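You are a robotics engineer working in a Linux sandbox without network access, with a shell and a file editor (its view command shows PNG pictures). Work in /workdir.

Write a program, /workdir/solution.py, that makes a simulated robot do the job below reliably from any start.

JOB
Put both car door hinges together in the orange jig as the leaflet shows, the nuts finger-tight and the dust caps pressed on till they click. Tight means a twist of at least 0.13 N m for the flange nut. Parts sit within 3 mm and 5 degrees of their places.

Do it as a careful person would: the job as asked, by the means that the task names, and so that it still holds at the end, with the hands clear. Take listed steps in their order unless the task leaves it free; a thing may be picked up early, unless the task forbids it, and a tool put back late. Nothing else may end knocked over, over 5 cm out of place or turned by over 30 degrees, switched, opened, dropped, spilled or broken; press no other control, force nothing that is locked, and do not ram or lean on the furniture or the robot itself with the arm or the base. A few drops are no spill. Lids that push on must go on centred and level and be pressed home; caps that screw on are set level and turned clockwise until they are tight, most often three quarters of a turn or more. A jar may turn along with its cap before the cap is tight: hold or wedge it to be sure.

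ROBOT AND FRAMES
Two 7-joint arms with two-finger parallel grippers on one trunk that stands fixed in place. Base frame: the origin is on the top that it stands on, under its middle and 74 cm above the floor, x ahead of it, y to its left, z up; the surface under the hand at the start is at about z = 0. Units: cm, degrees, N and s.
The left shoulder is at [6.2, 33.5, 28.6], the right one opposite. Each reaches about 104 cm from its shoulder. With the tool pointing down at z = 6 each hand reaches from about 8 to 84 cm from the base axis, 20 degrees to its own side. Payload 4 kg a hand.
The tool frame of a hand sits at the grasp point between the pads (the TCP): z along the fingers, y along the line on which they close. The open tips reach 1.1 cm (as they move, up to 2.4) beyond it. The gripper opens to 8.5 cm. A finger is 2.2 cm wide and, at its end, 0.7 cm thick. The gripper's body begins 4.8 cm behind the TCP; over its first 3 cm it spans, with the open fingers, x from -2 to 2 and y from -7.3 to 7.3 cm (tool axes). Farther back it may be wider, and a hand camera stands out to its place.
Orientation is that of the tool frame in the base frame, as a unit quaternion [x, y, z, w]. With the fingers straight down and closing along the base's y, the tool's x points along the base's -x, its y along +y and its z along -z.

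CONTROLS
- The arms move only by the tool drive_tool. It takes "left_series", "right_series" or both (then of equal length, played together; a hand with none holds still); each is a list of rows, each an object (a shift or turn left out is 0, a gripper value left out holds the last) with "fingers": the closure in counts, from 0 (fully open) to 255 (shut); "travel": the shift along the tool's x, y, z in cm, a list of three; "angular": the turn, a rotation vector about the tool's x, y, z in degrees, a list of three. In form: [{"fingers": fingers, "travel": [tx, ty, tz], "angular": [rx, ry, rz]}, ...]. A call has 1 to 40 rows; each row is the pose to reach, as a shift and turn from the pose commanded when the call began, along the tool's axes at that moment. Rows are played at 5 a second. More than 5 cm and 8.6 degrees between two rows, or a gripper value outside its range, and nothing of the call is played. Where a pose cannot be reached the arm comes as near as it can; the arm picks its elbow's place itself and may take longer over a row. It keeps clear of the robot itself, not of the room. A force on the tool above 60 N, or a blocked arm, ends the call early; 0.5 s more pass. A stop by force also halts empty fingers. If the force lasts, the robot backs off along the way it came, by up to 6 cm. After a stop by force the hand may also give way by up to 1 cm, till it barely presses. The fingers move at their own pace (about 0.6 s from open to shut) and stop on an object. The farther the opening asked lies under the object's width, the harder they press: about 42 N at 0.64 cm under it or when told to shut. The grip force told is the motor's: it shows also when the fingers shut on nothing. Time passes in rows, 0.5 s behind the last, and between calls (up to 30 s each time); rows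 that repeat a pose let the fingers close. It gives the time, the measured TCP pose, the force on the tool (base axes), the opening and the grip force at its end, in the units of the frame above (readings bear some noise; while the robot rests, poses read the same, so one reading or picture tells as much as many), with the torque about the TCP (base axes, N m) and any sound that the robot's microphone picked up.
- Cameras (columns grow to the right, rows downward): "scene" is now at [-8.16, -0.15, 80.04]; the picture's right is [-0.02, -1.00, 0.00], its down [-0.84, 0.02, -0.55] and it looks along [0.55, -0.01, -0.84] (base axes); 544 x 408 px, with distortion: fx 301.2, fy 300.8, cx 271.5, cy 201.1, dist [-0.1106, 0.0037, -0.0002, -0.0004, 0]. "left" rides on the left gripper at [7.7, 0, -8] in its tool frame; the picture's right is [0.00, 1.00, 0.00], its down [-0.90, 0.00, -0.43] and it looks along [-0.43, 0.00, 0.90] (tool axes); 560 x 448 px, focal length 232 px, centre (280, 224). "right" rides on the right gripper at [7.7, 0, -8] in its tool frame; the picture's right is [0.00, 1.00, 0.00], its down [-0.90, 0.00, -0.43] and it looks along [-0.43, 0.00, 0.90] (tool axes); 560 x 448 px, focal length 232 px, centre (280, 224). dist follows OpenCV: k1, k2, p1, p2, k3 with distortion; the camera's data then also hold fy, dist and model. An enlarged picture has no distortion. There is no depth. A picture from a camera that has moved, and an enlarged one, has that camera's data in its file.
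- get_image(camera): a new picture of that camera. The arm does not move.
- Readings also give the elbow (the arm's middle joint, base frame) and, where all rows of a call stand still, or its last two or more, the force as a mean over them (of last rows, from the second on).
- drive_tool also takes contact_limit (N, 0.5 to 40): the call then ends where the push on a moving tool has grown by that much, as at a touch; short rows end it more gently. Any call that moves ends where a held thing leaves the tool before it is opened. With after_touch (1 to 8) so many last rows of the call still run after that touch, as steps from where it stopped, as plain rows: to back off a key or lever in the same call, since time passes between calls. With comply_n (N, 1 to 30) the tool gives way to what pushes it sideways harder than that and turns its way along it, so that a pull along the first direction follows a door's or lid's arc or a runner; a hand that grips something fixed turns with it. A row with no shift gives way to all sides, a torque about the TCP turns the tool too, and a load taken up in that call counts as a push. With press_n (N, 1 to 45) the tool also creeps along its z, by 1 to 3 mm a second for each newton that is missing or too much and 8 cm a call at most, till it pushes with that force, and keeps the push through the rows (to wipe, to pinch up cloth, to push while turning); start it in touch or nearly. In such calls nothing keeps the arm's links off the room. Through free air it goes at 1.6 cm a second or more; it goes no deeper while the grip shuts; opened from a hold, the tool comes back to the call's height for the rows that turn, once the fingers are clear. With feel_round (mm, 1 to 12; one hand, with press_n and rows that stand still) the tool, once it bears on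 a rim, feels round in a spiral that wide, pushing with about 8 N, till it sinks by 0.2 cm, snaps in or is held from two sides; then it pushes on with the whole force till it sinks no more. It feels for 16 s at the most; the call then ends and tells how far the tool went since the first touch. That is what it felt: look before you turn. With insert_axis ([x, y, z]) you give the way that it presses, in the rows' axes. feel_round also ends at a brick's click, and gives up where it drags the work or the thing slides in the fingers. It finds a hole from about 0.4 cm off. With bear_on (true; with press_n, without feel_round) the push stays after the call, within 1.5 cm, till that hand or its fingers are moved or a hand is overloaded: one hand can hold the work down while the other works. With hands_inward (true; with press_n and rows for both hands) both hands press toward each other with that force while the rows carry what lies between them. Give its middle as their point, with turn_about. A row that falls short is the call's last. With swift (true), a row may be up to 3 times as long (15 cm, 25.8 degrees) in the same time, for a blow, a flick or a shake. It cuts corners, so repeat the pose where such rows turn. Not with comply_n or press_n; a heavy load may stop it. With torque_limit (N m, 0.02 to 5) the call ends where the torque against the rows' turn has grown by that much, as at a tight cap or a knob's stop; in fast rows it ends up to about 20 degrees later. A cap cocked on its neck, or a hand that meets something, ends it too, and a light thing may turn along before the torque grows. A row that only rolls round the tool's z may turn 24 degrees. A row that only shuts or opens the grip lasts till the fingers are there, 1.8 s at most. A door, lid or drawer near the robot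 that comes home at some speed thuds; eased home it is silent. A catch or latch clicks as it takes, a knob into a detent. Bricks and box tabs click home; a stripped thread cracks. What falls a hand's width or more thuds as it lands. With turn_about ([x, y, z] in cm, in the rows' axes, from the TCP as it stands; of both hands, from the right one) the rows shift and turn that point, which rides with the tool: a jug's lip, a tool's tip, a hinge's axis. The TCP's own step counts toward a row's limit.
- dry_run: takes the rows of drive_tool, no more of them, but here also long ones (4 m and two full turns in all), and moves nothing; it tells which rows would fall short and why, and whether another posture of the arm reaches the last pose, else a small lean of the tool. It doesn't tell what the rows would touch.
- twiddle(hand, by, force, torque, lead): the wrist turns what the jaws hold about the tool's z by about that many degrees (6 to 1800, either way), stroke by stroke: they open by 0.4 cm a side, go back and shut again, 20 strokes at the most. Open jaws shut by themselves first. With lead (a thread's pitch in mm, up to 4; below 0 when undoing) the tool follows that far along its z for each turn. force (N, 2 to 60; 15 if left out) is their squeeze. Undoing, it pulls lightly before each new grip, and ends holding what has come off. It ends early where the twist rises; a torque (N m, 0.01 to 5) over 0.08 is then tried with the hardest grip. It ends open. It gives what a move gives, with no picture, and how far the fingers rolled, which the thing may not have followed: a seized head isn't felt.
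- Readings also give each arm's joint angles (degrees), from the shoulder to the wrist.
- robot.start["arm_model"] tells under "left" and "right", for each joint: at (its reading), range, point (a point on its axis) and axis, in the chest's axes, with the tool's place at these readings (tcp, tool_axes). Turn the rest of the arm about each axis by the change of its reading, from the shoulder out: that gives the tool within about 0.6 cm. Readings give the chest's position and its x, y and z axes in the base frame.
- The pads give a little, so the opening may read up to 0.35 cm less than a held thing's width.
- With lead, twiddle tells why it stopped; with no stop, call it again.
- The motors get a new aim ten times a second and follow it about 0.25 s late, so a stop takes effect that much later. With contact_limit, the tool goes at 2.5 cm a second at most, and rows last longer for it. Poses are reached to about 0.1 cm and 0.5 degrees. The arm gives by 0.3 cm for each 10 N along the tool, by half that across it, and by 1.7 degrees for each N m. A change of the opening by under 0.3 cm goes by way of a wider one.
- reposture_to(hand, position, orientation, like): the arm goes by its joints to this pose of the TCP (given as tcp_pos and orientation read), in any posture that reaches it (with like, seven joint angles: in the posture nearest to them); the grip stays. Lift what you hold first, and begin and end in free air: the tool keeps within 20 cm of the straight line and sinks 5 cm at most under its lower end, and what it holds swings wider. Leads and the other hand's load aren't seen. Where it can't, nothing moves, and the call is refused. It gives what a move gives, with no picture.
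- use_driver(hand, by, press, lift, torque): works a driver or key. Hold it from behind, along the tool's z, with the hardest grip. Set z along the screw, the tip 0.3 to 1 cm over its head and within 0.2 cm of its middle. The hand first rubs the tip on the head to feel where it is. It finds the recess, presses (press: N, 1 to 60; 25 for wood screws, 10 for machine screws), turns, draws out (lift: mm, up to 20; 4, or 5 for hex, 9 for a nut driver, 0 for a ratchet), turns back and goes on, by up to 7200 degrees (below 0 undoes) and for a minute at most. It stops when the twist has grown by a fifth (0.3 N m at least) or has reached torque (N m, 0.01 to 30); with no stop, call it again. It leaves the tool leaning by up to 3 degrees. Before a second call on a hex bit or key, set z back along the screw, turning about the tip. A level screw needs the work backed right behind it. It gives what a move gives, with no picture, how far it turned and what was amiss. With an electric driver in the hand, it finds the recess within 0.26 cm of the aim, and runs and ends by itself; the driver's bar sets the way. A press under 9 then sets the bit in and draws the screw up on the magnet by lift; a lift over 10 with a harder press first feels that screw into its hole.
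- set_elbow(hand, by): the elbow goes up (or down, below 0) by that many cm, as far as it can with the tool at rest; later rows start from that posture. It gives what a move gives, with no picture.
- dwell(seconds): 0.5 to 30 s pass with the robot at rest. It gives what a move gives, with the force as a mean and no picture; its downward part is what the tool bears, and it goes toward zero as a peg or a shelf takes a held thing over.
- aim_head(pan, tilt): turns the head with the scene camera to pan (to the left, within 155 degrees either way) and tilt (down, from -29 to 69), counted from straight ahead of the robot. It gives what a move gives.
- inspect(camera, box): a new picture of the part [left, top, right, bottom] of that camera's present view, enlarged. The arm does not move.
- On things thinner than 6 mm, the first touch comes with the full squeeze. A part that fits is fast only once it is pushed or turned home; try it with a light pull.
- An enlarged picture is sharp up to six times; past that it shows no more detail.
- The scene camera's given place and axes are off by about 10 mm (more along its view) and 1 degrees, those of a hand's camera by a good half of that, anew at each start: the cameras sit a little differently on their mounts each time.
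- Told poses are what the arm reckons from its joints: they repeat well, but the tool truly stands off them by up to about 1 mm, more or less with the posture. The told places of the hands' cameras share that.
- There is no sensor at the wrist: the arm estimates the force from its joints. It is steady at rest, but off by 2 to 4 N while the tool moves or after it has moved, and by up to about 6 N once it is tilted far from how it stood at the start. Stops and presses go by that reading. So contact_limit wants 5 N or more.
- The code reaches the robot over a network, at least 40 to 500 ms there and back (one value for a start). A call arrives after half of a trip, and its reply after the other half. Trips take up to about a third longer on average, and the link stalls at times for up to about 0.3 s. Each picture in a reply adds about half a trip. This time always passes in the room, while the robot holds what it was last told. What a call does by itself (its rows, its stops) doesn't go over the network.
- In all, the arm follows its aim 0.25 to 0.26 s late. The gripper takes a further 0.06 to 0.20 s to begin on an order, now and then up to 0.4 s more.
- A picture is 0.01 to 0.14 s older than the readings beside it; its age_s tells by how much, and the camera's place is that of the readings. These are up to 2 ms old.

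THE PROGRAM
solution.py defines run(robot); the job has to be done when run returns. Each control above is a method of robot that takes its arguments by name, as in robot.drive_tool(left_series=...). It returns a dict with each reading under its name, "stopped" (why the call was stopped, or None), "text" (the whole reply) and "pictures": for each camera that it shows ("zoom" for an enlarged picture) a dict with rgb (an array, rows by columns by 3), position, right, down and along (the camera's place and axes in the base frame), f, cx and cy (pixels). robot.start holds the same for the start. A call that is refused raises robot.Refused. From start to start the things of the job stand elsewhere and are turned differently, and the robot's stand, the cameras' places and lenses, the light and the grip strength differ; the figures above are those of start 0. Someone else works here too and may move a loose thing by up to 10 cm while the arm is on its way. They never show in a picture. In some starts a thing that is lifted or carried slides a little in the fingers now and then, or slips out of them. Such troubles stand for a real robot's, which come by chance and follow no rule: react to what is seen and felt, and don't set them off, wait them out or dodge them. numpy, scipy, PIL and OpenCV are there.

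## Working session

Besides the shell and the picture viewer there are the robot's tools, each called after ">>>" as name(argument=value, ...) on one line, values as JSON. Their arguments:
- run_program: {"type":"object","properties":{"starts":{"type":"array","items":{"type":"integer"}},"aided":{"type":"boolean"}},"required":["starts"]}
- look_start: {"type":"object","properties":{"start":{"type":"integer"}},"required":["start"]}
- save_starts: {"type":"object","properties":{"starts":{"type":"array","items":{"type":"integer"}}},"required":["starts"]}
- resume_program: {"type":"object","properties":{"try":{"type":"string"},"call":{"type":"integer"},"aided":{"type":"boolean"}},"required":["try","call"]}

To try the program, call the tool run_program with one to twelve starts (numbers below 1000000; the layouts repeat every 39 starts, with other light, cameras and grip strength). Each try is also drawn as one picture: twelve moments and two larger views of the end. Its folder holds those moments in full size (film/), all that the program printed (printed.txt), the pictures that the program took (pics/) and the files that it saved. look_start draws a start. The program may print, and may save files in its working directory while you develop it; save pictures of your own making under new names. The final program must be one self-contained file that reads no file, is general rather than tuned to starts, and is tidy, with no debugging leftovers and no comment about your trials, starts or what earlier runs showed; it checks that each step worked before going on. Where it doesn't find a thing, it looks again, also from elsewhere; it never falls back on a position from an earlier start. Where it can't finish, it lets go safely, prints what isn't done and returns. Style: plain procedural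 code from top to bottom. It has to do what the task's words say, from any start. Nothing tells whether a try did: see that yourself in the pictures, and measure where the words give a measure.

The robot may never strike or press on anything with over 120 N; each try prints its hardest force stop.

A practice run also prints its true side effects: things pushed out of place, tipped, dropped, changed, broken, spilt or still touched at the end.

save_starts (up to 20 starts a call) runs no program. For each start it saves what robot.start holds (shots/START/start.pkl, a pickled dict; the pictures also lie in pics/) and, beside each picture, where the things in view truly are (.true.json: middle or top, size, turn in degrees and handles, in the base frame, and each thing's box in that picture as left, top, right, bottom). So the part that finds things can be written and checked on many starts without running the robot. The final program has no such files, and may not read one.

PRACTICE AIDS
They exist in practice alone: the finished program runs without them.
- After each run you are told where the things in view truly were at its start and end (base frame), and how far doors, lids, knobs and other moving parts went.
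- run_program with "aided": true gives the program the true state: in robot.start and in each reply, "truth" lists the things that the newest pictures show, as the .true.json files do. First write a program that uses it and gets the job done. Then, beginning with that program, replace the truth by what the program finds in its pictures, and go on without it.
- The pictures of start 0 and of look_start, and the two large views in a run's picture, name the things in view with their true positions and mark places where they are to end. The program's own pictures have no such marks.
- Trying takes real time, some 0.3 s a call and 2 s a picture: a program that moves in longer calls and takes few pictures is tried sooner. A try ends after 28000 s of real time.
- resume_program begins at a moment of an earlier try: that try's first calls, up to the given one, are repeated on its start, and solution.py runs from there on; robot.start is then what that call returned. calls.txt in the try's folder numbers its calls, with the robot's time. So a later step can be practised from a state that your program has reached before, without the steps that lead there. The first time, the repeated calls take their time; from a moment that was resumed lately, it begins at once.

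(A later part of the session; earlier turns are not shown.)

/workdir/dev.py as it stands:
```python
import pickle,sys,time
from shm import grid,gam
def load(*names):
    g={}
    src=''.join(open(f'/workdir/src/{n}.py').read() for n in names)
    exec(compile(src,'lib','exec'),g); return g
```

```bash
cd /workdir && cat src/h_plan.py src/x_dev.py lg.sh mk.sh mkexp.py
```

```text
# ---------------------------------------------------------------- choosing grasps

HOVER = 8.0
SPINS = np.arange(0, 360, 15)
# A point between the two faces, their lowest and highest z, the directions to close along (None: any), the width,
# how far the tips should go beyond the point, and a penalty.
PINCHES = dict(
    body=[((x, 2.47, 2.9), (0, 3.6), (90, 270), 0.58, 0.75, abs(x) / 4) for x in (0, -1.9, 1.9)] +
         [((0, 2.47, 2.9), (0.2, 3.4), (0, 180), 6.32, 0.75, 3), ((0, 2.47, 1.5), (0.2, 3.4), (0, 180), 6.32, 0.3, 5),
          ((0, 0, 2.7), (1.1, 3.2), None, 1.18, 0.75, 6)],
    bush=[((0, 0, 0.75), (0.4, 0.97), None, 1.58, 0.3, 0), ((0, 0, 0.18), (0.07, 0.33), None, 2.38, 0.35, 1)],
    nut=[((0, 0, 0.72), (0.21, 1.02), range(30, 360, 60), 1.7, 0.2, 0), ((0, 0, 0.72), (0.21, 1.02), None, 1.96, 0.2, 4),
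         ((0, 0, 0.1), (0.02, 0.19), None, 2.06, 0.5, 3)],
    cap=[((0, 0, 0.8), (0, 1.28), None, 2.49, 0.3, 0)],
    **{kind: [((4.07 * s, y, 3.2), (0, 4), (0, 180), 0.6, 0.9, abs(y + 1.4) / 2) for y in (-1.4, -3.3)] +
             [((4.07 * s, -1.89, z), (0.2, 3.8), (90, 270), 5.32, 0.75, 8 - 1.5 * z) for z in (3.2, 1.6)] +
             [((0, 0, 0.9), (0, 1.47), (90 - 19 * s, 270 - 19 * s), 2.89, 0.5, 8)] for kind, s in (('blue', -1), ('yellow', 1))})


def grasps(part, tilts):
    """Ways to pinch a part with the tool tilted about the closing line: the tool's poses, the widths and the costs.

    The pads have to overlap the faces well, or they slip off as they squeeze."""
    pose, found = part['pose'], []
    level = np.degrees(np.arctan2(pose[2, 0], -pose[2, 1])) if 1 < lean(pose) < 179 else 0
    for centre, span, angles, width, depth, penalty in PINCHES[part['kind']]:
        faces = carry(pose, [(*centre[:2], z) for z in np.linspace(*span, 7)])
        variants = [(tilt, aside, back) for tilt in tilts for aside in ((0, -0.4, 0.4, -0.75, 0.75) if any(tilts) else (0,))
                    for back in np.arange(-0.2, depth + 0.11, 0.1 if depth < 0.6 else 0.2)]
        local = np.array([turn(y=tilt) @ shift(aside, 0, depth - back - fingertip(width)) for tilt, aside, back in variants])
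        costs = np.array([penalty + abs(aside) + 4 * abs(back) for _, aside, back in variants])
        for angle in level + SPINS if angles is None else angles:
            across = pose[:3, :3] @ turn(z=angle)[:3, 0]
            if abs(across[2]) < 0.2:
                frame = shift(*carry(pose, centre))
                down = across * across[2] - (0, 0, 1)
                frame[:3, :3] = np.c_[np.cross(across, down / norm(down)), across, down / norm(down)]
                poses = frame @ local
                seen = (faces - poses[:, None, :3, 3]) @ poses[:, :3, :3]
                overlap = np.minimum(fingertip(width) - seen[..., 2], 1.1 - np.abs(seen[..., 0])).max(1)
                firm = overlap > 0.32
                found.append((poses[firm], np.full(firm.sum(), width), (costs + 120 * np.maximum(0, 0.48 - overlap) ** 2)[firm]))
    return [np.concatenate(column) for column in zip(*found)] if found else (np.zeros((0, 4, 4)), np.zeros(0), np.zeros(0))


def slant_cost(cosines):
    slants = np.degrees(np.arccos(np.clip(cosines, -1, 1)))
    return np.where(slants > 61, np.inf, (slants / 25) ** 2)


def reach_cost(hand, poses, start):
    """What it costs to work at these tool poses and above them, coming from start."""
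    return 2 * np.maximum(strain(hand, poses), strain(hand, shift(z=HOVER) @ poses)) \
        + np.abs(posture(hand, poses) - posture(hand, start[None])).max(1) / 90


def squeeze_cost(hand, poses, width, gap, things):
    """What it costs that the hand, open or shut, comes close to things at these poses; infinite where it touches them."""
    costs = np.full(len(poses), np.inf)
    clear = room(hand, poses, np.r_[hand_balls(gap), hand_balls(round(width + 0.12, 2))], things, 0.1) > 0.03
    if clear.any():
        costs[clear] = 25 * (0.4 - room(hand, shift(z=0.5) @ poses[clear], hand_balls(gap), things, 0.4))
    return costs


def best_place(cell, job, goals, things, limit=np.inf):
    """The cost and the tool pose of the best way to hold the pinched part at one of the goals (poses, costs)."""
    places = goals[0] @ inv(job['hold'])
    able = np.flatnonzero((np.abs(places[:, 2, 1]) < 0.2) & (places[:, 2, 2] < -0.48))
    if len(able):
        costs = goals[1][able] + reach_cost(job['hand'], places[able], job['grasp'])
        first = [k for k in np.argsort(costs)[:30] if costs[k] < limit]
        if first:
            costs = costs[first] + squeeze_cost(job['hand'], places[able[first]], job['width'], job['gap'], things)
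            return costs.min(), places[able[first[costs.argmin()]]]
    return np.inf, None


def plan(cell, part, goals, tilts=(0,), hands=None, ghosts=()):
    """The cheapest way to pinch a part and to hold it at one of the goals (poses, costs), or None."""
    poses, widths, costs = grasps(part, tilts)
    if not len(poses) or not len(goals[0]):
        return None
    ups = np.unique(goals[0][:, 2, :3].round(3), axis=0) @ part['pose'][:3, :3].T
    costs = costs + slant_cost(-poses[:, 2, 2]) + slant_cost((-poses[:, :3, 2] @ ups.T).max(1))
    things, options = [*cell['things'], *ghosts], []
    for width in np.unique(widths):
        edges = [(x, side * (width / 2 + 0.1), fingertip(width), 0) for x in np.linspace(-1.1, 1.1, 7) for side in (-1, 1)]
        sketch = np.r_[edges, hand_balls(round(width + 0.55, 2))[::11]]
        costs[widths == width] += np.where(clearance(poses[widths == width], sketch, things, 0.1) > 0.03, 0, np.inf)
    for hand in hands or cell['hands']:
        totals = costs + reach_cost(hand, poses, tool(cell, hand)) + 1.5 * (hand != cell['working'])
        for other, pose in cell['failed']:
            alike = (poses[:, :3, :3] * pose[:3, :3]).sum(1) > 0.95
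            totals += (other == hand) * (norm(poses[:, :3, 3] - pose[:3, 3]) < 2) * (alike @ [0, 2, 3] + 1)
        options += [(totals[k], hand, k) for k in np.flatnonzero(np.isfinite(totals))]
    best = dict(cost=np.inf)
    for cost, hand, k in sorted(options)[:3000]:
        if cost + goals[1].min() >= best['cost'] - 1:
            break
        job = dict(hand=hand, part=part, grasp=poses[k], width=widths[k], hold=inv(poses[k]) @ part['pose'])
        if carry(job['hold'], FORMS[part['kind']]['hull'])[:, 2].min() < -4.2:
            continue
        squeeze, job['gap'] = min((squeeze_cost(hand, poses[k:k + 1], widths[k], gap, things)[0], gap)
                                  for gap in np.round(widths[k] + np.array([0.9, 0.55]), 2))
        if cost + squeeze < best['cost']:
            more, job['place'] = best_place(cell, job, goals, without(things, part), best['cost'] - cost - squeeze)
            best = min(best, job | dict(cost=cost + squeeze + more), key=lambda job: job['cost'])
    return best if 'hand' in best else None


def free_spots(cell, hand):
    """A few open places on the table, near the jig, where this hand works with ease, each with its cost."""
    grid = np.stack(np.meshgrid(np.arange(-42.0, 43, 2), np.arange(-26.0, 27, 2), 0), -1).reshape(-1, 3)
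    spots = carry(cell['jig']['pose'], grid[(grid[:, :2] > cell['table'][0] + 10).all(1)])
    clear = np.full(len(spots), 11.0)
    for _, _, planes in columns(cell['things']):
        clear = np.minimum(clear, (spots @ planes[:, :3].T + planes[:, 3]).max(1))
    for spot in cell['unexplained']:
        clear = np.minimum(clear, norm(spots - spot) - 2)
    strains = {other: strain(other, np.array([shift(*spot + (0, 0, 5)) @ turn(z=np.degrees(np.arctan2(*(spot - shoulder(other))[1::-1]))) @ DOWN
                                              for spot in spots])) for other in cell['hands']}
    costs = np.where(clear > 5, 0.8 * (11 - clear), np.inf) + 0.08 * norm(spots - cell['jig']['pose'][:3, 3]) \
        + 2 * strains[hand] + np.minimum(np.max(list(strains.values()), axis=0), 3)
    chosen = []
    while len(chosen) < 3 and np.isfinite(costs.min()):
        chosen.append((spots[costs.argmin()], costs.min()))
        costs[norm(spots - chosen[-1][0]) < 8] = np.inf
    return chosen


def resting_places(cell, hand, kind, stance, up):
    """Goals (poses, costs) for setting a part down in the open in one of the turns of a stance.

    Unless its axis up then points upward, it is headed so that a hand can come at it from that side."""
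    centred = [way @ shift(*-middle(kind, np.eye(4))) for way in stance]
    resting = [shift(z=-carry(way, FORMS[kind]['hull'])[:, 2].min()) @ way for way in centred]
    axis, goals = stance[0][:3, :3] @ up, []
    halfway = turn(z=np.degrees(np.arctan2(axis[1], axis[0]))) @ turn(y=min(45, np.degrees(np.arccos(np.clip(axis[2], -1, 1))) / 2))
    for spot, cost in free_spots(cell, hand):
        for yaw in range(0, 360, 30):
            frame = shift(*spot) @ turn(z=yaw)
            nexts = np.array([frame @ halfway @ shift(z=3) @ turn(z=half) @ DOWN for half in (0, 180)])
            later = min(20, *(2 * strain(other, nexts).min() for other in cell['hands'])) if axis[2] < 0.9 else 0
            goals += [(shift(z=drop) @ frame @ way, cost + later + 5 * drop) for drop in (0, 0.3, 0.6) for way in resting]
    return np.array([pose for pose, _ in goals]).reshape(-1, 4, 4), np.array([cost for _, cost in goals])


def plan_hop(cell, part, up):
    """A plan to set the part down in the open with its axis up nearer to upright, or at least no farther from it; or None."""
    kind, now = part['kind'], part['pose'][2, :3]
    if kind in ROUND:
        stances = [[turn(x=0 if up[2] > 0 else 180)], [turn(x=90) @ turn(z=spin) for spin in SPINS], [turn(x=180 if up[2] > 0 else 0)]]
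    else:
        stances = [[attitude] for attitude in sorted(attitudes(kind), key=lean)]
    for stance in stances:
        if stance[0][2, :3] @ up > now @ up - 0.3 and max(way[2, :3] @ now for way in stance) > -0.45:
            jobs = [plan(cell, part, resting_places(cell, hand, kind, stance, up), range(-60, 61, 10), [hand]) for hand in cell['hands']]
            if any(jobs):
                return min(filter(None, jobs), key=lambda job: job['cost'])
    return None


# ---------------------------------------------------------------- where the parts belong

PIN = 4.955, 3.363
PITCH = 1.5
# For each step of the leaflet: its name, the kinds for the left and the right hinge, and the part's place over the pin's axis.
STEPS = (('body leaf', ('body', 'body'), shift(z=2.216)),
         ('lower bush', ('bush', 'bush'), shift(z=3.27)),
         ('door leaf', ('blue', 'yellow'), shift(z=3.62)),
         ('upper bush', ('bush', 'bush'), shift(z=5.44) @ turn(x=180)),
         ('flange nut', ('nut', 'nut'), shift(z=5.44)),
         ('dust cap', ('cap', 'cap'), shift(z=5.7)))


def fitted(cell, side):
    return [thing for thing in cell['things'] if thing.get('side') == side]


def seat(cell, side, place):
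    """The pose of a part that has this place on the left (-1) or the right (1) hinge."""
    pin = cell['jig']['pose'] @ shift(side * PIN[0], PIN[1])
    if fitted(cell, side):
        pin[:2, 3] = fitted(cell, side)[0]['pose'][:2, 3]
    return pin @ place


def plan_fit(cell, part, goal):
    """A plan to take a part that stands the right way up straight to its goal with the tool pointing down, or None.

    An upper bush is let go just above its seat, since the fingers that hold its flange meet the door leaf first."""
    if part['pose'][2, 2] * goal[2, 2] < 0.995:
        return None
    poses = np.array([shift(z=0.25 * (goal[2, 2] < 0)) @ goal @ turn(z=spin) for spin in (SPINS if part['kind'] in ROUND else [0])])
    job = plan(cell, part, (poses, np.zeros(len(poses))))
    return job and job | dict(direct=True)


# ======== development wrapper
import pickle, time, os, builtins, traceback
cv2.setNumThreads(1)
_LOG = None; _T0 = time.time(); _V = []; _S = {}
def log(*a):
    global _LOG
    _LOG = _LOG or open('log.txt', 'w')
    builtins.print(f"{time.time()-_T0:4.0f} {_S.get('clock',0):5.1f}", *a, file=_LOG, flush=True)
def print(*a):
    log('>>', *a)
    if not str(a[0]).startswith('      '): builtins.print(f"{_S.get('clock',0):.0f}", *a)
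def _r(x, n=2): return np.round(np.asarray(x, float), n).tolist()
def _pose(P): return f"{_r(P[:3,3])} h{heading(P):.0f} l{lean(P):.0f}"
def _state(cell): return {k: v for k, v in cell.items() if k != 'robot'} | dict(told={k: x for k, x in cell['told'].items() if k not in ('pictures',)})
def _wrap(name, after=None, before=None):
    f = globals()[name]
    def g(*a, **k):
        if before: before(*a, **k)
        r = f(*a, **k)
        if after: after(r, *a, **k)
        return r
    globals()[name] = g
def _snapped(view, cell, hand, point, span):
    n = len(_V); _V.append(1)
    strip = lambda t: {k: x for k, x in t.items() if k in ('kind', 'pose', 'side')}
    held = cell['held'] and (cell['held'] | dict(part=strip(cell['held']['part'])))
    pickle.dump(dict(view={k: view[k] for k in ('rgb', 'pose', 'told', 'f', 'centre', 'hand')}, told={k: x for k, x in cell['told'].items() if k not in ('pictures', 'truth', 'text')},
                     things=[strip(t) for t in cell['things']], held=held, tone=cell['tone'], table=cell['table'], truth=_S.get('truth'), hands=cell.get('hands'),
                     caller=traceback.extract_stack()[-3].name), open(f'v{n:03d}.pkl', 'wb'))
    log(f'VIEW {n} call {_S["n"]}', traceback.extract_stack()[-3].name, hand, span)
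_wrap('snap', _snapped)
_wrap('scan', lambda r, cell, view: log('  scan:', ' '.join(f"{t['kind']}{t.get('share',0):.2f}" for t in loose(cell)), 'odd', _r(cell['unexplained'], 0)))
def _job(r, cell, part, *a):
    if r: log('  plan', part['kind'], _pose(part['pose']), r['hand'], f"cost {r['cost']:.1f} w{r['width']} g{r['gap']} tilt {180-lean(r['grasp']):.0f}/{180-lean(r['place']):.0f}", 'direct' in r)
_wrap('plan_fit', _job); _wrap('plan_hop', _job)
def _held0(cell, view): _S['hold'] = cell['held']['hold']; _S['trim'] = cell['trim'][view['hand']]
def _held1(r, cell, view):
    a, b = _S['hold'], cell['held']['hold']; k = cell['held']['part']['kind']; log('  held', 'NOFIT' if a is b else '', _r(middle(k, b) - middle(k, a)), _r(rotvec(b @ inv(a)), 1), 'trim', _r((inv(_S['trim']) @ cell['trim'][view['hand']])[0, 3]))
_wrap('sight_held', _held1, _held0)
def _pin(r, cell, view, side, *a):
    if fitted(cell, side): q = inv(cell['jig']['pose'] @ shift(side * PIN[0], PIN[1])) @ fitted(cell, side)[0]['pose']; log('  pin', _r(q[:2, 3]), round(heading(q), 1))
_wrap('sight_pin', _pin)
_wrap('lower', lambda r, cell, hand, pose, *a: log('  lower ->', round(r, 2), _r((tool(cell, hand) - pose)[:2, 3])))
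_wrap('sight_fitted', lambda p, cell, view, kind, goal: log('  fitted', kind, None if p is None else f"{_r((inv(goal) @ p)[:3, 3])} lean {lean(inv(goal) @ p):.1f} s {support(view, FORMS[kind], p, screens(cell['things'], goal[:3, 3]))[0]:.2f}"))
def _inst(cell, kind, side, place):
    log('INSTALL', kind, side, 'call', _S['n']); pickle.dump(_state(cell), open(f"cell{_S['n']:04d}.pkl", 'wb'))
_wrap('install', None, _inst)
_run = run
def run(robot):
    _S['n'] = 0
    class R:
        start = robot.start; Refused = robot.Refused
        def __getattr__(s, n):
            def f(**k):
                _S['n'] += 1
                r = getattr(robot, n)(**k)
                if 'truth' in r and n in ('inspect', 'get_image'): _S['truth'] = r['truth']
                if n == 'dry_run':
                    if 'fall short' in r['text']: log('   dry', r['text'][:300])
                elif 'left_tcp_pos' in r and n != 'aim_head':
                    _S['clock'] = r['clock']
                    h = k.get('hand') or ('left' if 'left_series' in k else 'right')
                    opt = {a: b for a, b in k.items() if not a.endswith('series') and a not in ('hand', 'position', 'orientation', 'like')}
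                    extra = [l for l in r['text'].split('\n') if 'joints allow' not in l and not l.startswith(('left_', 'right_', 'chest', 'head pan', 'clock', 'truth', 'stopped')) and l.strip()]
                    log(f"{n[:5]} {h[0]} {len(k.get(h+'_series',[]))}", opt or '', r[h + '_tcp_pos'], 'F', _r(r[h + '_force'], 0), 'g', r[h + '_finger_gap'], 'J', [round(x) for x in r[h + '_joint angles']],
                        'STOP ' + r['stopped'].split('; the commanded')[0] if r['stopped'] else '', ' | '.join(extra)[:400])
                return r
            return f
    try: _run(R())
    except Exception:
        print(traceback.format_exc()[-1500:])
    builtins.print('end', _S.get('clock'), f'real {time.time()-_T0:.0f}')
#!/bin/bash
grep -n "INSTALL\|>>\|plan \|held \|fitted\|lower ->\|STOP\|dry" runs/$1*/log.txt | sed 's/J \[[^]]*\]//' | cut -c1-${2:-170}
#!/bin/bash
cd /workdir && python3 build.py a_base b_forms c_vision d_find e_arm f_setup g_scan h_plan i_do "$@" && python3 -c "import ast;ast.parse(open('/workdir/solution.py').read())" && wc -l solution.py
# mkexp.py state.pkl body.py : dev build whose run() starts from a saved cell and then runs body (has cell, robot)
import sys,pickle,base64,zlib,subprocess
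st=pickle.load(open(sys.argv[1],'rb'))
for t in st['things']:
    t.pop('built',None); t.pop('columns',None)
st.pop('told')
blob=base64.b85encode(zlib.compress(pickle.dumps(st))).decode()
body=''.join('    '+l for l in open(sys.argv[2]))
open('/workdir/src/x_exp.py','w').write(f'''

import pickle, base64, zlib
def run(robot):
    cell = dict(clicked=False) | pickle.loads(zlib.decompress(base64.b85decode({blob!r}))) | dict(robot=robot, told=robot.start)
    cell['aim'] = {{hand: tool(cell, hand)[:3, 3] for hand in HANDS}}
{body}
''')
subprocess.run(['/workdir/mk.sh','x_exp','x_dev'])
```

```bash
cd /workdir && cat src/i_do.py
```

```text
# ---------------------------------------------------------------- picking up and setting down

def look_again(cell, hand, part):
    """Looks at a part from where the hand is, and gives it as it lies now."""
    point = middle(part['kind'], part['pose'])
    for span, within_cm in ((18, 2), (60, 15)):
        view = snap(cell, hand, point, span)
        scan(cell, view)
        near = [(norm(middle(thing['kind'], thing['pose']) - point), k, thing) for k, thing in enumerate(loose(cell, part['kind']))]
        if near and min(near)[0] < within_cm and min(near)[2] is not part:
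            return min(near)[2], span < 20
    cell['things'] = without(cell['things'], part)
    cell['lost'][part['kind']] = point
    raise RuntimeError(f"the {part['kind']} is not where it was")


def pick_up(cell, part, goal=None):
    """Grasps a part after a close look at it, so that it can go to its goal or else to a better place on the table.

    Where a neighbour keeps the fingers from it, that one is grasped instead, to be set aside."""
    up = goal[2, :3] if goal is not None else np.array([0, 0, -1 if part['kind'] == 'bush' and lean(part['pose']) > 90 else 1])
    fresh = False
    for _ in range(10):
        job = (goal is not None and plan_fit(cell, part, goal)) or plan_hop(cell, part, up)
        if job is None:
            point = middle(part['kind'], part['pose'])
            hand = None if fresh else aim_at(cell, point, 20, cell['hands'])
            if hand is None:
                near = [(norm(middle(other['kind'], other['pose']) - point), k, other)
                        for k, other in enumerate(without(loose(cell), part)) if other['kind'] != 'board']
                if goal is None or not near or min(near)[0] > 9:
                    raise RuntimeError(f"there is no way to grasp the {part['kind']}")
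                return pick_up(cell, min(near)[2])
        else:
            hand, hover = job['hand'], shift(z=HOVER) @ job['grasp']
            cell['failed'].append((hand, job['grasp']))
            onward = route(hand, shift(z=4) @ job['grasp'], shift(z=5) @ job['place'], load(job), without(cell['things'], part))
            if not onward or not route(hand, parked(hand), hover, load(None), cell['things']):
                continue
            change = inv(tool(cell, hand)) @ hover
            if fresh and norm(change[:3, 3]) < 3 and norm(rotvec(change)) < 50:
                if in_reach(cell, hand, [hover, job['grasp'], *onward, job['place']]):
                    break
                continue
            travel(cell, hand, hover, gap=8.5)
            cell['failed'].pop()
        part, fresh = look_again(cell, hand, part)
    else:
        raise RuntimeError(f"no grasp of the {part['kind']} held up to a second look")
    move(cell, hand, [hover, shift(z=4.5) @ job['grasp']], gap=job['gap'], rest=3)
    if lower(cell, hand, job['grasp']) > 0.2:
        raise RuntimeError(f"the fingers met something above the {part['kind']}")
    gap = grip(cell, hand, 0)
    if not job['width'] - 0.5 < gap < job['width'] + 0.2 or gap < 0.3:
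        grip(cell, hand, job['gap'])
        raise RuntimeError(f"the fingers closed to {gap} cm on the {part['kind']}")
    cell['failed'].pop()
    cell['things'], cell['held'] = without(cell['things'], part), job
    job['shut'] = gap
    move(cell, hand, [shift(z=4) @ tool(cell, hand)], step=2, rest=0)
    return job


def still_held(cell):
    job = cell['held']
    return job is not None and reading(cell, job['hand'], 'finger_gap') > max(0.25, 0.6 * job['shut'])


def check_held(cell):
    if not still_held(cell):
        raise RuntimeError(f"the {cell['held']['part']['kind']} has left the fingers")


def let_go(cell):
    """Opens the fingers a little and lifts the hand clear."""
    job, cell['held'] = cell['held'], None
    grip(cell, job['hand'], job['gap'])
    rise(cell, job['hand'], 4, step=2, rest=0)


def set_down(cell, place):
    """Sets the held part on the table at this pose of the tool."""
    job = cell['held']
    travel(cell, job['hand'], shift(z=5) @ place)
    if lower(cell, job['hand'], place, 6) > 1.2:
        cell['unexplained'].append(place[:3, 3] * [1, 1, 0])
        raise RuntimeError('something is in the way on the table')
    check_held(cell)
    pose, job['on table'] = place @ job['hold'], True
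    let_go(cell)
    cell['things'].append(dict(kind=job['part']['kind'], pose=shift(z=-carry(pose, FORMS[job['part']['kind']]['hull'])[:, 2].min()) @ pose))


def recover(cell):
    """Leaves the working hand empty and in free air; a part that it still holds goes back on the table."""
    hand, job = cell['working'], cell['held']
    if hand is None:
        return
    spot = carry(tool(cell, hand), (0, 0, 2)) * [1, 1, 0]
    if tool(cell, hand)[2, 3] < 13:
        rise(cell, hand, min(6, 13 - tool(cell, hand)[2, 3]), step=1.5)
    for _ in range(3):
        if still_held(cell):
            kind, pose = job['part']['kind'], job['part']['pose']
            goals = resting_places(cell, hand, kind, [shift(*-pose[:3, 3]) @ pose], pose[2, :3])
            place = best_place(cell, job, goals, cell['things'])[1]
            try:
                set_down(cell, shift(z=0.1) @ job['grasp'] if place is None else place)
            except RuntimeError:
                spot = carry(tool(cell, hand), (0, 0, 2)) * [1, 1, 0]
                rise(cell, hand, 5, step=1.5)
    if cell['held']:
        cell['lost'][job['part']['kind']], cell['held'] = spot, None
        grip(cell, hand, job['gap'])


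# ---------------------------------------------------------------- seeing the parts in the fingers and on the hinges

def sight_held(cell, view):
    """Measures how the part sits in the fingers. They centre it, so what it seems to lie to one side corrects the camera."""
    job = cell['held']
    hand, form = job['hand'], FORMS[job['part']['kind']]
    pinch = tool(cell, hand) @ shift(z=fingertip(job['width']) - 0.5)
    start = inv(pinch) @ tool(cell, hand) @ job['hold']
    fingers = shape(gripper(reading(cell, hand, 'finger_gap') + 0.1)[1:], 9)
    fits = []
    for slide in (0.07, 0.25, 0.45, 0.7):
        for tilts in ((0,), (-16, -11, -6, 6, 11, 16)):
            first = inv(pinch) @ hunt(view, form, [pinch @ shift(z=slide) @ turn(y=tilt) @ start for tilt in tilts], 0.5, 0.025)[0][1]
            seen = view | dict(covers=[(fingers, tool(cell, hand) @ shift(y=(first @ inv(start))[1, 3]), 0.08)])
            six = settle(lambda six: [(seen, form, pinch @ nudge(six) @ first, ())], (0.05, 0.05, 0.01, 0.2, 0.5, 0.5), (0.04, 0.03, 0.02))
            moved = nudge(six) @ first @ inv(start)
            share = support(seen, form, pinch @ moved @ start)[0]
            fits.append((share - 0.35 * slide - 0.3 * abs(moved[0, 3]) - 0.012 * lean(moved), len(fits), share, moved))
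    _, _, share, moved = max(fits)
    if share > 0.33 and abs(moved[1, 3]) < 0.35:
        job['hold'] = inv(tool(cell, hand)) @ pinch @ shift(y=-moved[1, 3]) @ moved @ start
        cell['trim'][hand] = cell['trim'][hand] @ shift(-moved[1, 3])
        view['pose'] = view['pose'] @ shift(-moved[1, 3])


def sight_pin(cell, view, side, blind):
    """Measures where the pin of a hinge stands, though this (shape, pose, margin) may hide some of it; its parts go along."""
    if not fitted(cell, side):
        return
    body = fitted(cell, side)[0]
    others = screens(without(cell['things'], body), body['pose'][:3, 3]) + [blind]
    poses = [refit([view], FORMS['body'], shift(x, y) @ body['pose'], (0.1, 0.1, 0, 0, 0, 1), (0.08, 0.04, 0.03), others)
             for x in (0, -0.15, 0.15) for y in (0, -0.15, 0.15)]
    pose = max(poses, key=lambda pose: support(view, FORMS['body'], pose, others)[0])
    finer = refit([view], FORMS['tip'], pose, (0.08, 0.08, 0, 0, 0, 0), (0.06, 0.03, 0.02), others)
    share, count = support(view, FORMS['tip'], finer, others)
    pose = finer if share > 0.5 and count > 35 else pose
    for thing in fitted(cell, side)[1:]:
        thing['pose'] = shift(*pose[:3, 3] - body['pose'][:3, 3]) @ thing['pose']
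    body['pose'] = pose


def sight_fitted(cell, view, kind, goal):
    """The pose of a part that sits at its goal on a hinge or is stuck above it, or None if the view shows none there."""
    form, centre = FORMS[kind], middle(kind, goal)
    others = screens(cell['things'], centre)
    seated = [goal @ turn(z=spin) for spin in (range(0, 60, 10) if kind == 'nut' else (0,))]
    tilts = [np.eye(4)] + [turn(*carry(turn(z=way), (tilt, 0, 0))) for tilt in (10, 22) for way in range(0, 360, 45)]
    highest = 1.7 if kind == 'body' else 7.0 - carry(goal, form['hull'])[:, 2].min()
    stuck = [shift(*centre + (0, 0, height)) @ tilt @ shift(*-centre) @ pose
             for height in np.arange(0.3, highest, 0.35) for tilt in tilts for pose in seated[::2]]
    best = 0.52 if kind == 'cap' else 0.38, None
    for poses, reach, handicap in ((seated, 0.3, 0), (stuck, 0.5, 0.12)):
        for _, pose in hunt(view, form, poses, reach, 0.03)[:4] if best[0] < 0.6 else []:
            pose = refit([view], form, pose, (0.08, 0.08, 0.06, 1, 1, 2), (0.08, 0.04, 0.03), others)
            if colour_odds(cell, view, kind, pose):
                best = max(best, (support(view, form, pose, others)[0] - handicap, pose), key=lambda pair: pair[0])
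    return best[1]


# ---------------------------------------------------------------- fitting parts

def aligned(cell, goal):
    """The tool pose that puts the held part at its goal; a round part keeps its heading."""
    job = cell['held']
    now = tool(cell, job['hand'])
    part = now @ job['hold']
    spin = rotvec(goal @ inv(part))
    if job['part']['kind'] in ROUND:
        spin = np.degrees(np.cross(part[:3, 2], goal[:3, 2]))
    spin[:2] *= norm(spin[:2]) > 2
    return shift(*goal[:3, 3]) @ turn(*spin) @ shift(*-part[:3, 3]) @ now


def insert(cell, side, place):
    """Lines the held part up by sight over its place on a hinge, and lowers it there, feeling for the way in if need be.

    A nut goes as far as the start of the thread, a cap as far as its catch."""
    job = cell['held']
    hand, kind = job['hand'], job['part']['kind']
    start = shift(z=dict(nut=0.8, cap=0.28).get(kind, 0)) @ place
    slack = dict(nut=0.2, cap=0.25).get(kind, 0.45)
    height = (5.8 if kind == 'body' else 9.0) - carry(place, FORMS[kind]['hull'])[:, 2].min()
    hover = shift(z=height - 0.25 * (place[2, 2] < 0)) @ job['place']
    for attempt in range(3):
        travel(cell, hand, hover)
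        check_held(cell)
        view = snap(cell, hand, middle(kind, tool(cell, hand) @ job['hold']) - (0, 0, 2), 9 if kind in ROUND else 14)
        sight_held(cell, view)
        sight_pin(cell, view, side, (FORMS[kind], tool(cell, hand) @ job['hold'], 0.1))
        target = aligned(cell, seat(cell, side, start))
        for drop in (0.6, 1.2):
            move(cell, hand, [shift(z=hover[2, 3] - drop - target[2, 3]) @ target], rest=0)
        above = lower(cell, hand, shift(z=-0.15) @ target) - 0.15
        check_held(cell)
        if above > slack and (attempt or kind != 'cap'):
            command(cell, 'drive_tool', **{hand + '_series': [{}] * 3}, press_n=9, feel_round=4)
            above = tool(cell, hand)[2, 3] - target[2, 3]
            if above > slack:
                above = lower(cell, hand, shift(z=-0.15 - above) @ tool(cell, hand)) - 0.15
            check_held(cell)
        if above <= slack:
            return
        rise(cell, hand, hover[2, 3] - tool(cell, hand)[2, 3], step=1.5)
    raise RuntimeError(f'the {kind} does not go in')


def tighten(cell, hand):
    """Turns the nut between the fingers clockwise, and tells whether it has become tight."""
    for _ in range(4):
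        stop = command(cell, 'twiddle', hand=hand, by=1800, force=15, torque=0.2, lead=PITCH)['stopped']
        if stop:
            return 'twist' in stop
    return False


def unscrew(cell, hand):
    """Turns the nut between the fingers back until it has come off."""
    for _ in range(4):
        command(cell, 'twiddle', hand=hand, by=-1800, force=30, lead=-PITCH)
        if reading(cell, hand, 'finger_gap') < 2.15:
            return
    let_go(cell)
    raise RuntimeError('the nut does not come off')


def press(cell, hand, force):
    command(cell, 'drive_tool', **{hand + '_series': [{}] * 10}, press_n=force)


def fit(cell, side, place):
    """Puts the held part on a hinge, tightens a nut, presses a cap home, and lets go."""
    job = cell['held']
    cell['clicked'], cell['lost'][job['part']['kind']] = False, seat(cell, side, place)[:3, 3]
    insert(cell, side, place)
    if job['part']['kind'] == 'nut':
        job['tight'] = tighten(cell, job['hand'])
    if job['part']['kind'] == 'cap':
        press(cell, job['hand'], 18)
    let_go(cell)


def take_hold(cell, job, pose):
    """Grasps the part of a job once more, where it sits on the hinge below the hand."""
    hand, kind = job['hand'], job['part']['kind']
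    grasp = shift(*middle(kind, pose) - middle(kind, job['place'] @ job['hold'])) @ job['place']
    move(cell, hand, [shift(z=4.5) @ grasp], gap=job['gap'] + 0.3, rest=4)
    if lower(cell, hand, grasp) > 0.4:
        raise RuntimeError(f'the fingers met something above the {kind}')
    if grip(cell, hand, 0) < 0.6 * job['shut']:
        grip(cell, hand, job['gap'])
        raise RuntimeError(f'the fingers missed the {kind}')
    cell['held'] = job


def press_cap(cell, job, pose):
    """Presses on the top of a cap with the shut fingertips."""
    touch = job['place'].copy()
    touch[:3, 3] = carry(pose, (0, 0, 1.65)) + (0, 0, fingertip(0))
    move(cell, job['hand'], [shift(z=2.5) @ touch], gap=0, rest=4)
    lower(cell, job['hand'], touch)
    press(cell, job['hand'], 30)
    rise(cell, job['hand'], 4, step=2)


def confirm(cell, job, side, place):
    """Looks at the hinge that a part was brought to, and tells whether that is home and fast.

    A nut that is still loose is turned on, a cap pressed on, and a part that is stuck goes back to the table."""
    hand, kind = job['hand'], job['part']['kind']
    for attempt in range(4):
        travel(cell, hand, shift(z=HOVER) @ job['place'], gap=8.5)
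        view = snap(cell, hand, middle(kind, seat(cell, side, place)), 14)
        sight_pin(cell, view, side, (FORMS[kind], seat(cell, side, place), 0.1))
        goal = seat(cell, side, place)
        pose = goal if kind == 'cap' and cell['clicked'] else sight_fitted(cell, view, kind, goal)
        if pose is None:
            return False
        off, fast = inv(goal) @ pose, dict(nut=job.get('tight'), cap=cell['clicked']).get(kind, True)
        if fast and norm(off[:3, 3]) < 0.35 and lean(off) < 5:
            cell['things'].append(dict(kind=kind, pose=goal @ shift(*off[:2, 3]) @ turn(z=heading(off)), side=side))
            return True
        if kind == 'cap' and attempt == 0:
            press_cap(cell, job, pose)
            continue
        take_hold(cell, job, pose)
        if kind == 'nut' and not fast and lean(off) < 8 and attempt < 2:
            job['tight'] = tighten(cell, hand)
            let_go(cell)
            continue
        if kind == 'nut':
            unscrew(cell, hand)
        recover(cell)
        return False
    raise RuntimeError(f'the {kind} does not get home')


# ---------------------------------------------------------------- the job

def in_the_way(cell):
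    """A loose part that lies where the hinges will stand, or where they would keep the fingers from it."""
    ghosts = [dict(kind=kinds[side > 0], pose=seat(cell, side, place)) for _, kinds, place in STEPS for side in (-1, 1)]
    for part in loose(cell):
        if part['kind'] != 'board' and (np.abs(carry(inv(cell['jig']['pose']), middle(part['kind'], part['pose']))[:2] - (0, 2.9)) < (14, 7)).all():
            hull = carry(part['pose'], FORMS[part['kind']]['hull'])
            touches = any((hull @ planes[:, :3].T + planes[:, 3]).max(1).min() < 0.2 for _, _, planes in columns(ghosts))
            if (touches and hull[:, 2].max() > 2.1) or not plan(cell, part, (part['pose'][None], np.zeros(1)), ghosts=ghosts):
                return part
    return None


def fetch(cell, kind, goal, tidy):
    """Gets a part of this kind into a hand in a grasp that suits its goal, by way of the table where it needs another one.

    With tidy, parts that are in the way of the hinges are set aside first."""
    for _ in range(10):
        if missing(cell, kind):
            search(cell, [kind], cell['lost'].get(kind, goal[:3, 3]), 12 if kind in cell['lost'] else 45)
        if not loose(cell, kind):
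            raise RuntimeError(f'no {kind} was found')
        part = min(loose(cell, kind), key=lambda part: norm(part['pose'][:3, 3] - goal[:3, 3]) - 100 * part['pose'][2, 2] * goal[2, 2])
        blocking = in_the_way(cell) if tidy else None
        job = pick_up(cell, part, goal) if blocking is None or blocking is part else pick_up(cell, blocking)
        if 'direct' in job:
            return job
        set_down(cell, job['place'])
    raise RuntimeError(f'the {kind} does not come to stand the right way up')


def install(cell, kind, side, place):
    """Gets a part of this kind home on one hinge, trying anew after a mishap."""
    job = None
    for attempt in range(12):
        try:
            if job and 'on table' not in job and confirm(cell, job, side, place):
                return
            job = None
            job = fetch(cell, kind, seat(cell, side, place), attempt % 4 < 2)
            fit(cell, side, place)
        except (RuntimeError, cell['robot'].Refused) as mishap:
            print(f'Trying anew: {mishap}.')
            recover(cell)
    raise RuntimeError(f'the {kind} could not be fitted')


def run(robot):
    cell = new_cell(robot)
    left_to_do = [(name, kind, side, place) for name, kinds, place in STEPS for side, kind in zip((-1, 1), kinds)]
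    try:
        for view in set_up(cell):
            scan(cell, view)
        search(cell, STOCK, cell['jig']['pose'][:3, 3], 45)
        while left_to_do:
            install(cell, *left_to_do[0][1:])
            left_to_do.pop(0)
        print('Both hinges are together.')
    except (RuntimeError, robot.Refused) as mishap:
        print(f'Stopped: {mishap}. Not done:', ', '.join(f"{'left' if side < 0 else 'right'} {name}" for name, _, side, _ in left_to_do))
        recover(cell)
    if cell['working']:
        park(cell, cell['working'])
```

```bash
cd /workdir && ./lg.sh 020_start138 200 | sed -n '1,200p' | awk -F: '$1>395' | head -90; cat t_view.py
```

```text
399:1155 891.2 drive l 10 {'contact_limit': 8} [28.93, 9.97, 9.16] F [2.0, -0.0, 1.0] g 2.48  STOP stopped in row 9 (left hand): the force on the tool changed by as much as was asked 
400:1155 891.2   lower -> 0.33 [0.06, -0.04]
407:1165 897.9   fitted cap [0.07, 0.33, -0.0] lean 0.1 s 0.61
409:1169 902.5 drive l 11 {'contact_limit': 8} [29.03, 9.94, 10.12] F [-0.0, -0.0, 0.0] g 0.0  STOP stopped in row 10 (left hand): the force on the tool changed by as much as was asked 
410:1169 902.5   lower -> 0.4 [-0.01, -0.01]
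416:1178 908.1   fitted cap [0.11, 0.31, -0.0] lean 0.1 s 0.61
419:1182 913.6   lower -> -0.04 [-0.02, -0.0]
424:1193 922.9   lower -> 0.16 [0.01, -0.05]
427:1194 924.9   plan cap [35.37, -15.0, 0.0] h30 l0 left cost 0.6 w2.49 g3.39 tilt 0/0 True
431:1196 926.5   plan cap [35.12, -14.93, -0.0] h0 l0 left cost 0.6 w2.49 g3.39 tilt 0/0 True
434:1201 932.4   lower -> 0.01 [-0.03, -0.03]
439:1208 937.8   held  [-0.09, -0.0, 0.07] [0.0, -0.0, 0.0] trim 0.02
444:1213 942.4   lower -> -0.0 [-0.04, -0.04]
451:1223 949.5 INSTALL cap 1 call 377
452:1223 949.5   plan cap [47.81, -25.69, 1.25] h49 l90 right cost 16.5 w2.49 g3.39 tilt 30/60 False
457:1231 959.1   plan cap [47.69, -25.67, 0.0] h-0 l0 right cost 1.0 w2.49 g3.39 tilt 0/0 True
460:1236 966.3   lower -> -0.03 [0.05, 0.03]
463:1237 968.3 >> Trying anew: the fingers closed to 2.72 cm on the cap.
465:1239 970.0   plan cap [47.69, -25.67, 0.0] h-0 l0 right cost 4.8 w2.49 g3.39 tilt 0/0 True
469:1242 972.3   plan cap [48.12, -25.7, 1.21] h-148 l89 right cost 16.0 w2.49 g3.39 tilt 30/59 False
473:1247 976.8   plan cap [48.1, -25.55, 0.0] h-0 l0 right cost 5.0 w2.49 g3.39 tilt 0/0 True
477:1252 981.9   plan cap [48.08, -25.75, 1.2] h-148 l89 right cost 15.8 w2.49 g3.39 tilt 30/59 False
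481:1258 987.4   plan cap [48.12, -25.57, 0.0] h-0 l0 right cost 5.0 w2.49 g3.39 tilt 0/0 True
485:1264 993.0   plan cap [48.08, -25.75, 1.21] h-149 l88 right cost 15.8 w2.49 g3.39 tilt 30/58 False
489:1270 998.9   plan cap [48.11, -25.56, 0.0] h-0 l0 right cost 5.0 w2.49 g3.39 tilt 0/0 True
493:1276 1004.0   plan cap [48.07, -25.74, 1.2] h-148 l89 right cost 15.8 w2.49 g3.39 tilt 30/59 False
497:1281 1009.4   plan cap [48.12, -25.56, 0.0] h-0 l0 right cost 5.0 w2.49 g3.39 tilt 0/0 True
501:1287 1014.6   plan cap [48.09, -25.73, 1.21] h-148 l88 right cost 15.8 w2.49 g3.39 tilt 30/58 False
505:1292 1020.0 >> Trying anew: no grasp of the cap held up to a second look.
507:1293 1022.0   plan cap [48.11, -25.53, 0.0] h-0 l0 right cost 5.0 w2.49 g3.39 tilt 0/0 True
511:1298 1026.1   plan cap [48.11, -25.74, 1.2] h-148 l89 right cost 15.8 w2.49 g3.39 tilt 30/59 False
515:1304 1031.1   plan cap [48.12, -25.55, 0.0] h-0 l0 right cost 5.0 w2.49 g3.39 tilt 0/0 True
519:1310 1036.6   plan cap [48.1, -25.75, 1.21] h-148 l89 right cost 15.8 w2.49 g3.39 tilt 30/59 False
523:1315 1042.4   plan cap [48.1, -25.55, 0.0] h-0 l0 right cost 5.0 w2.49 g3.39 tilt 0/0 True
527:1320 1047.5   plan cap [48.11, -25.75, 1.2] h-148 l89 right cost 15.9 w2.49 g3.39 tilt 30/59 False
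531:1326 1052.8   plan cap [48.17, -25.65, 1.29] h-148 l95 right cost 6.9 w2.49 g3.39 tilt 20/15 False
534:1330 1059.7   lower -> 0.02 [0.01, -0.01]
539:1340 1067.9   lower -> -0.03 [0.02, 0.03]
542:1342 1070.0   plan cap [35.37, -15.83, 1.25] h180 l90 right cost 13.1 w2.49 g3.39 tilt 40/50 False
548:1349 1072.8   plan cap [35.62, -13.41, 0.0] h-0 l0 right cost 1.1 w2.49 g3.39 tilt 0/0 True
552:1357 1077.9   plan cap [35.59, -12.99, 1.65] h0 l180 right cost 14.3 w2.49 g3.39 tilt 50/40 False
556:1369 1085.1   plan cap [35.58, -13.08, 1.65] h0 l180 right cost 13.8 w2.49 g3.39 tilt 50/40 False
559:1379 1096.9   lower -> -0.01 [0.03, 0.02]
564:1395 1108.9   lower -> 0.02 [0.11, -0.01]
567:1398 1111.0   plan cap [32.55, 26.58, 1.25] h-60 l90 left cost 15.1 w2.49 g3.39 tilt 40/50 False
572:1409 1121.3   plan cap [32.37, 26.48, 1.29] h118 l95 left cost 14.2 w2.49 g3.39 tilt 40/55 False
575:1414 1128.7   lower -> -0.04 [0.05, 0.01]
580:1428 1141.5   lower -> -0.0 [0.04, -0.01]
583:1430 1143.6   plan cap [47.4, -24.97, 0.0] h90 l0 left cost 3.1 w2.49 g3.39 tilt 0/0 True
587:1433 1146.5   plan cap [47.18, -24.97, -0.0] h0 l0 left cost 2.1 w2.49 g3.39 tilt 0/0 True
590:1437 1152.4   lower -> -0.06 [0.04, 0.05]
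595:1444 1158.0   held  [-0.09, -0.0, 0.07] [0.0, 0.0, -0.0] trim 0.03
599:1449 1162.4 drive l 10 {'contact_limit': 8} [28.79, 0.12, 9.18] F [1.0, -2.0, 1.0] g 2.45  STOP stopped in row 9 (left hand): the force on the tool changed by as much as was asked 
600:1449 1162.4   lower -> 0.42 [-0.02, 0.01]
604:1453 1165.2   held  [-0.0, -0.0, 0.07] [0.0, 0.0, -0.0] trim 0.01
608:1459 1169.8 drive l 10 {'contact_limit': 8} [28.89, 0.03, 9.15] F [1.0, 0.0, 1.0] g 2.45  STOP stopped in row 10 (left hand): the force on the tool changed by as much as was asked 
609:1459 1169.8   lower -> 0.32 [0.06, -0.03]
616:1472 1177.4 >> Both hinges are together.
import pickle,glob,numpy as np,sys,cv2,time
from dev import *
g=load('a_base','b_forms','c_vision','d_find','e_arm','f_setup','g_scan','h_plan','i_do'); globals().update(g)
KIND={'body leaf':'body','blue dotted door leaf':'blue','yellow dotted door leaf':'yellow','flanged bush':'bush','flange nut':'nut','dust cap':'cap','peg board':'board'}
def get(run,n):
    d=pickle.load(open(glob.glob(f'runs/{run}*/v{n:03d}.pkl')[-1],'rb'))
    th=[dict(t) for t in d['things']]
    cell=dict(things=th,jig=[t for t in th if t['kind']=='jig'][0],tone=d['tone'],table=d['table'],told=d['told'],held=d['held'],hands=d['hands'],lost={},unexplained=[],failed=[],working=d['view']['hand'])
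    w=d['view']; P=w['pose']
    view=view_of(dict(rgb=w['rgb'],position=P[:3,3],right=P[:3,0],down=P[:3,1],along=P[:3,2],f=w['f'],cx=w['centre'][0]+.5,cy=w['centre'][1]+.5))
    view|=dict(hand=w['hand'],covers=robot_covers(cell))
    return cell,view,d
def over(view,items,im=None):
    im=gam(view['rgb']).copy() if im is None else im
    for form,pose,col,*oth in items:
        pts,_=outline(view,form,pose,oth[0] if oth else ())
        for u,v in project(view,carry(pose,pts)): cv2.circle(im,(int(round(u)),int(round(v))),0,col,1)
    return im
if __name__=='__main__':
    ims=[];lab=[]
    for a in sys.argv[2:]:
        run,n=a.split(':'); cell,view,d=get(run,int(n)); items=[]
        if 'o' in sys.argv[1]:
            if cell['held']: items.append((FORMS[cell['held']['part']['kind']],tool(cell,view['hand'])@cell['held']['hold'],(0,255,0)))
            items+=[(FORMS[t['kind']],t['pose'],(255,0,255),screens(without(cell['things'],t),t['pose'][:3,3])) for t in cell['things'] if t['kind'] in STOCK]
        ims.append(over(view,items)); lab.append(a+' '+d['caller'])
    grid(ims,lab,'/tmp/m.png',2 if len(ims)<5 else 3,1)
```

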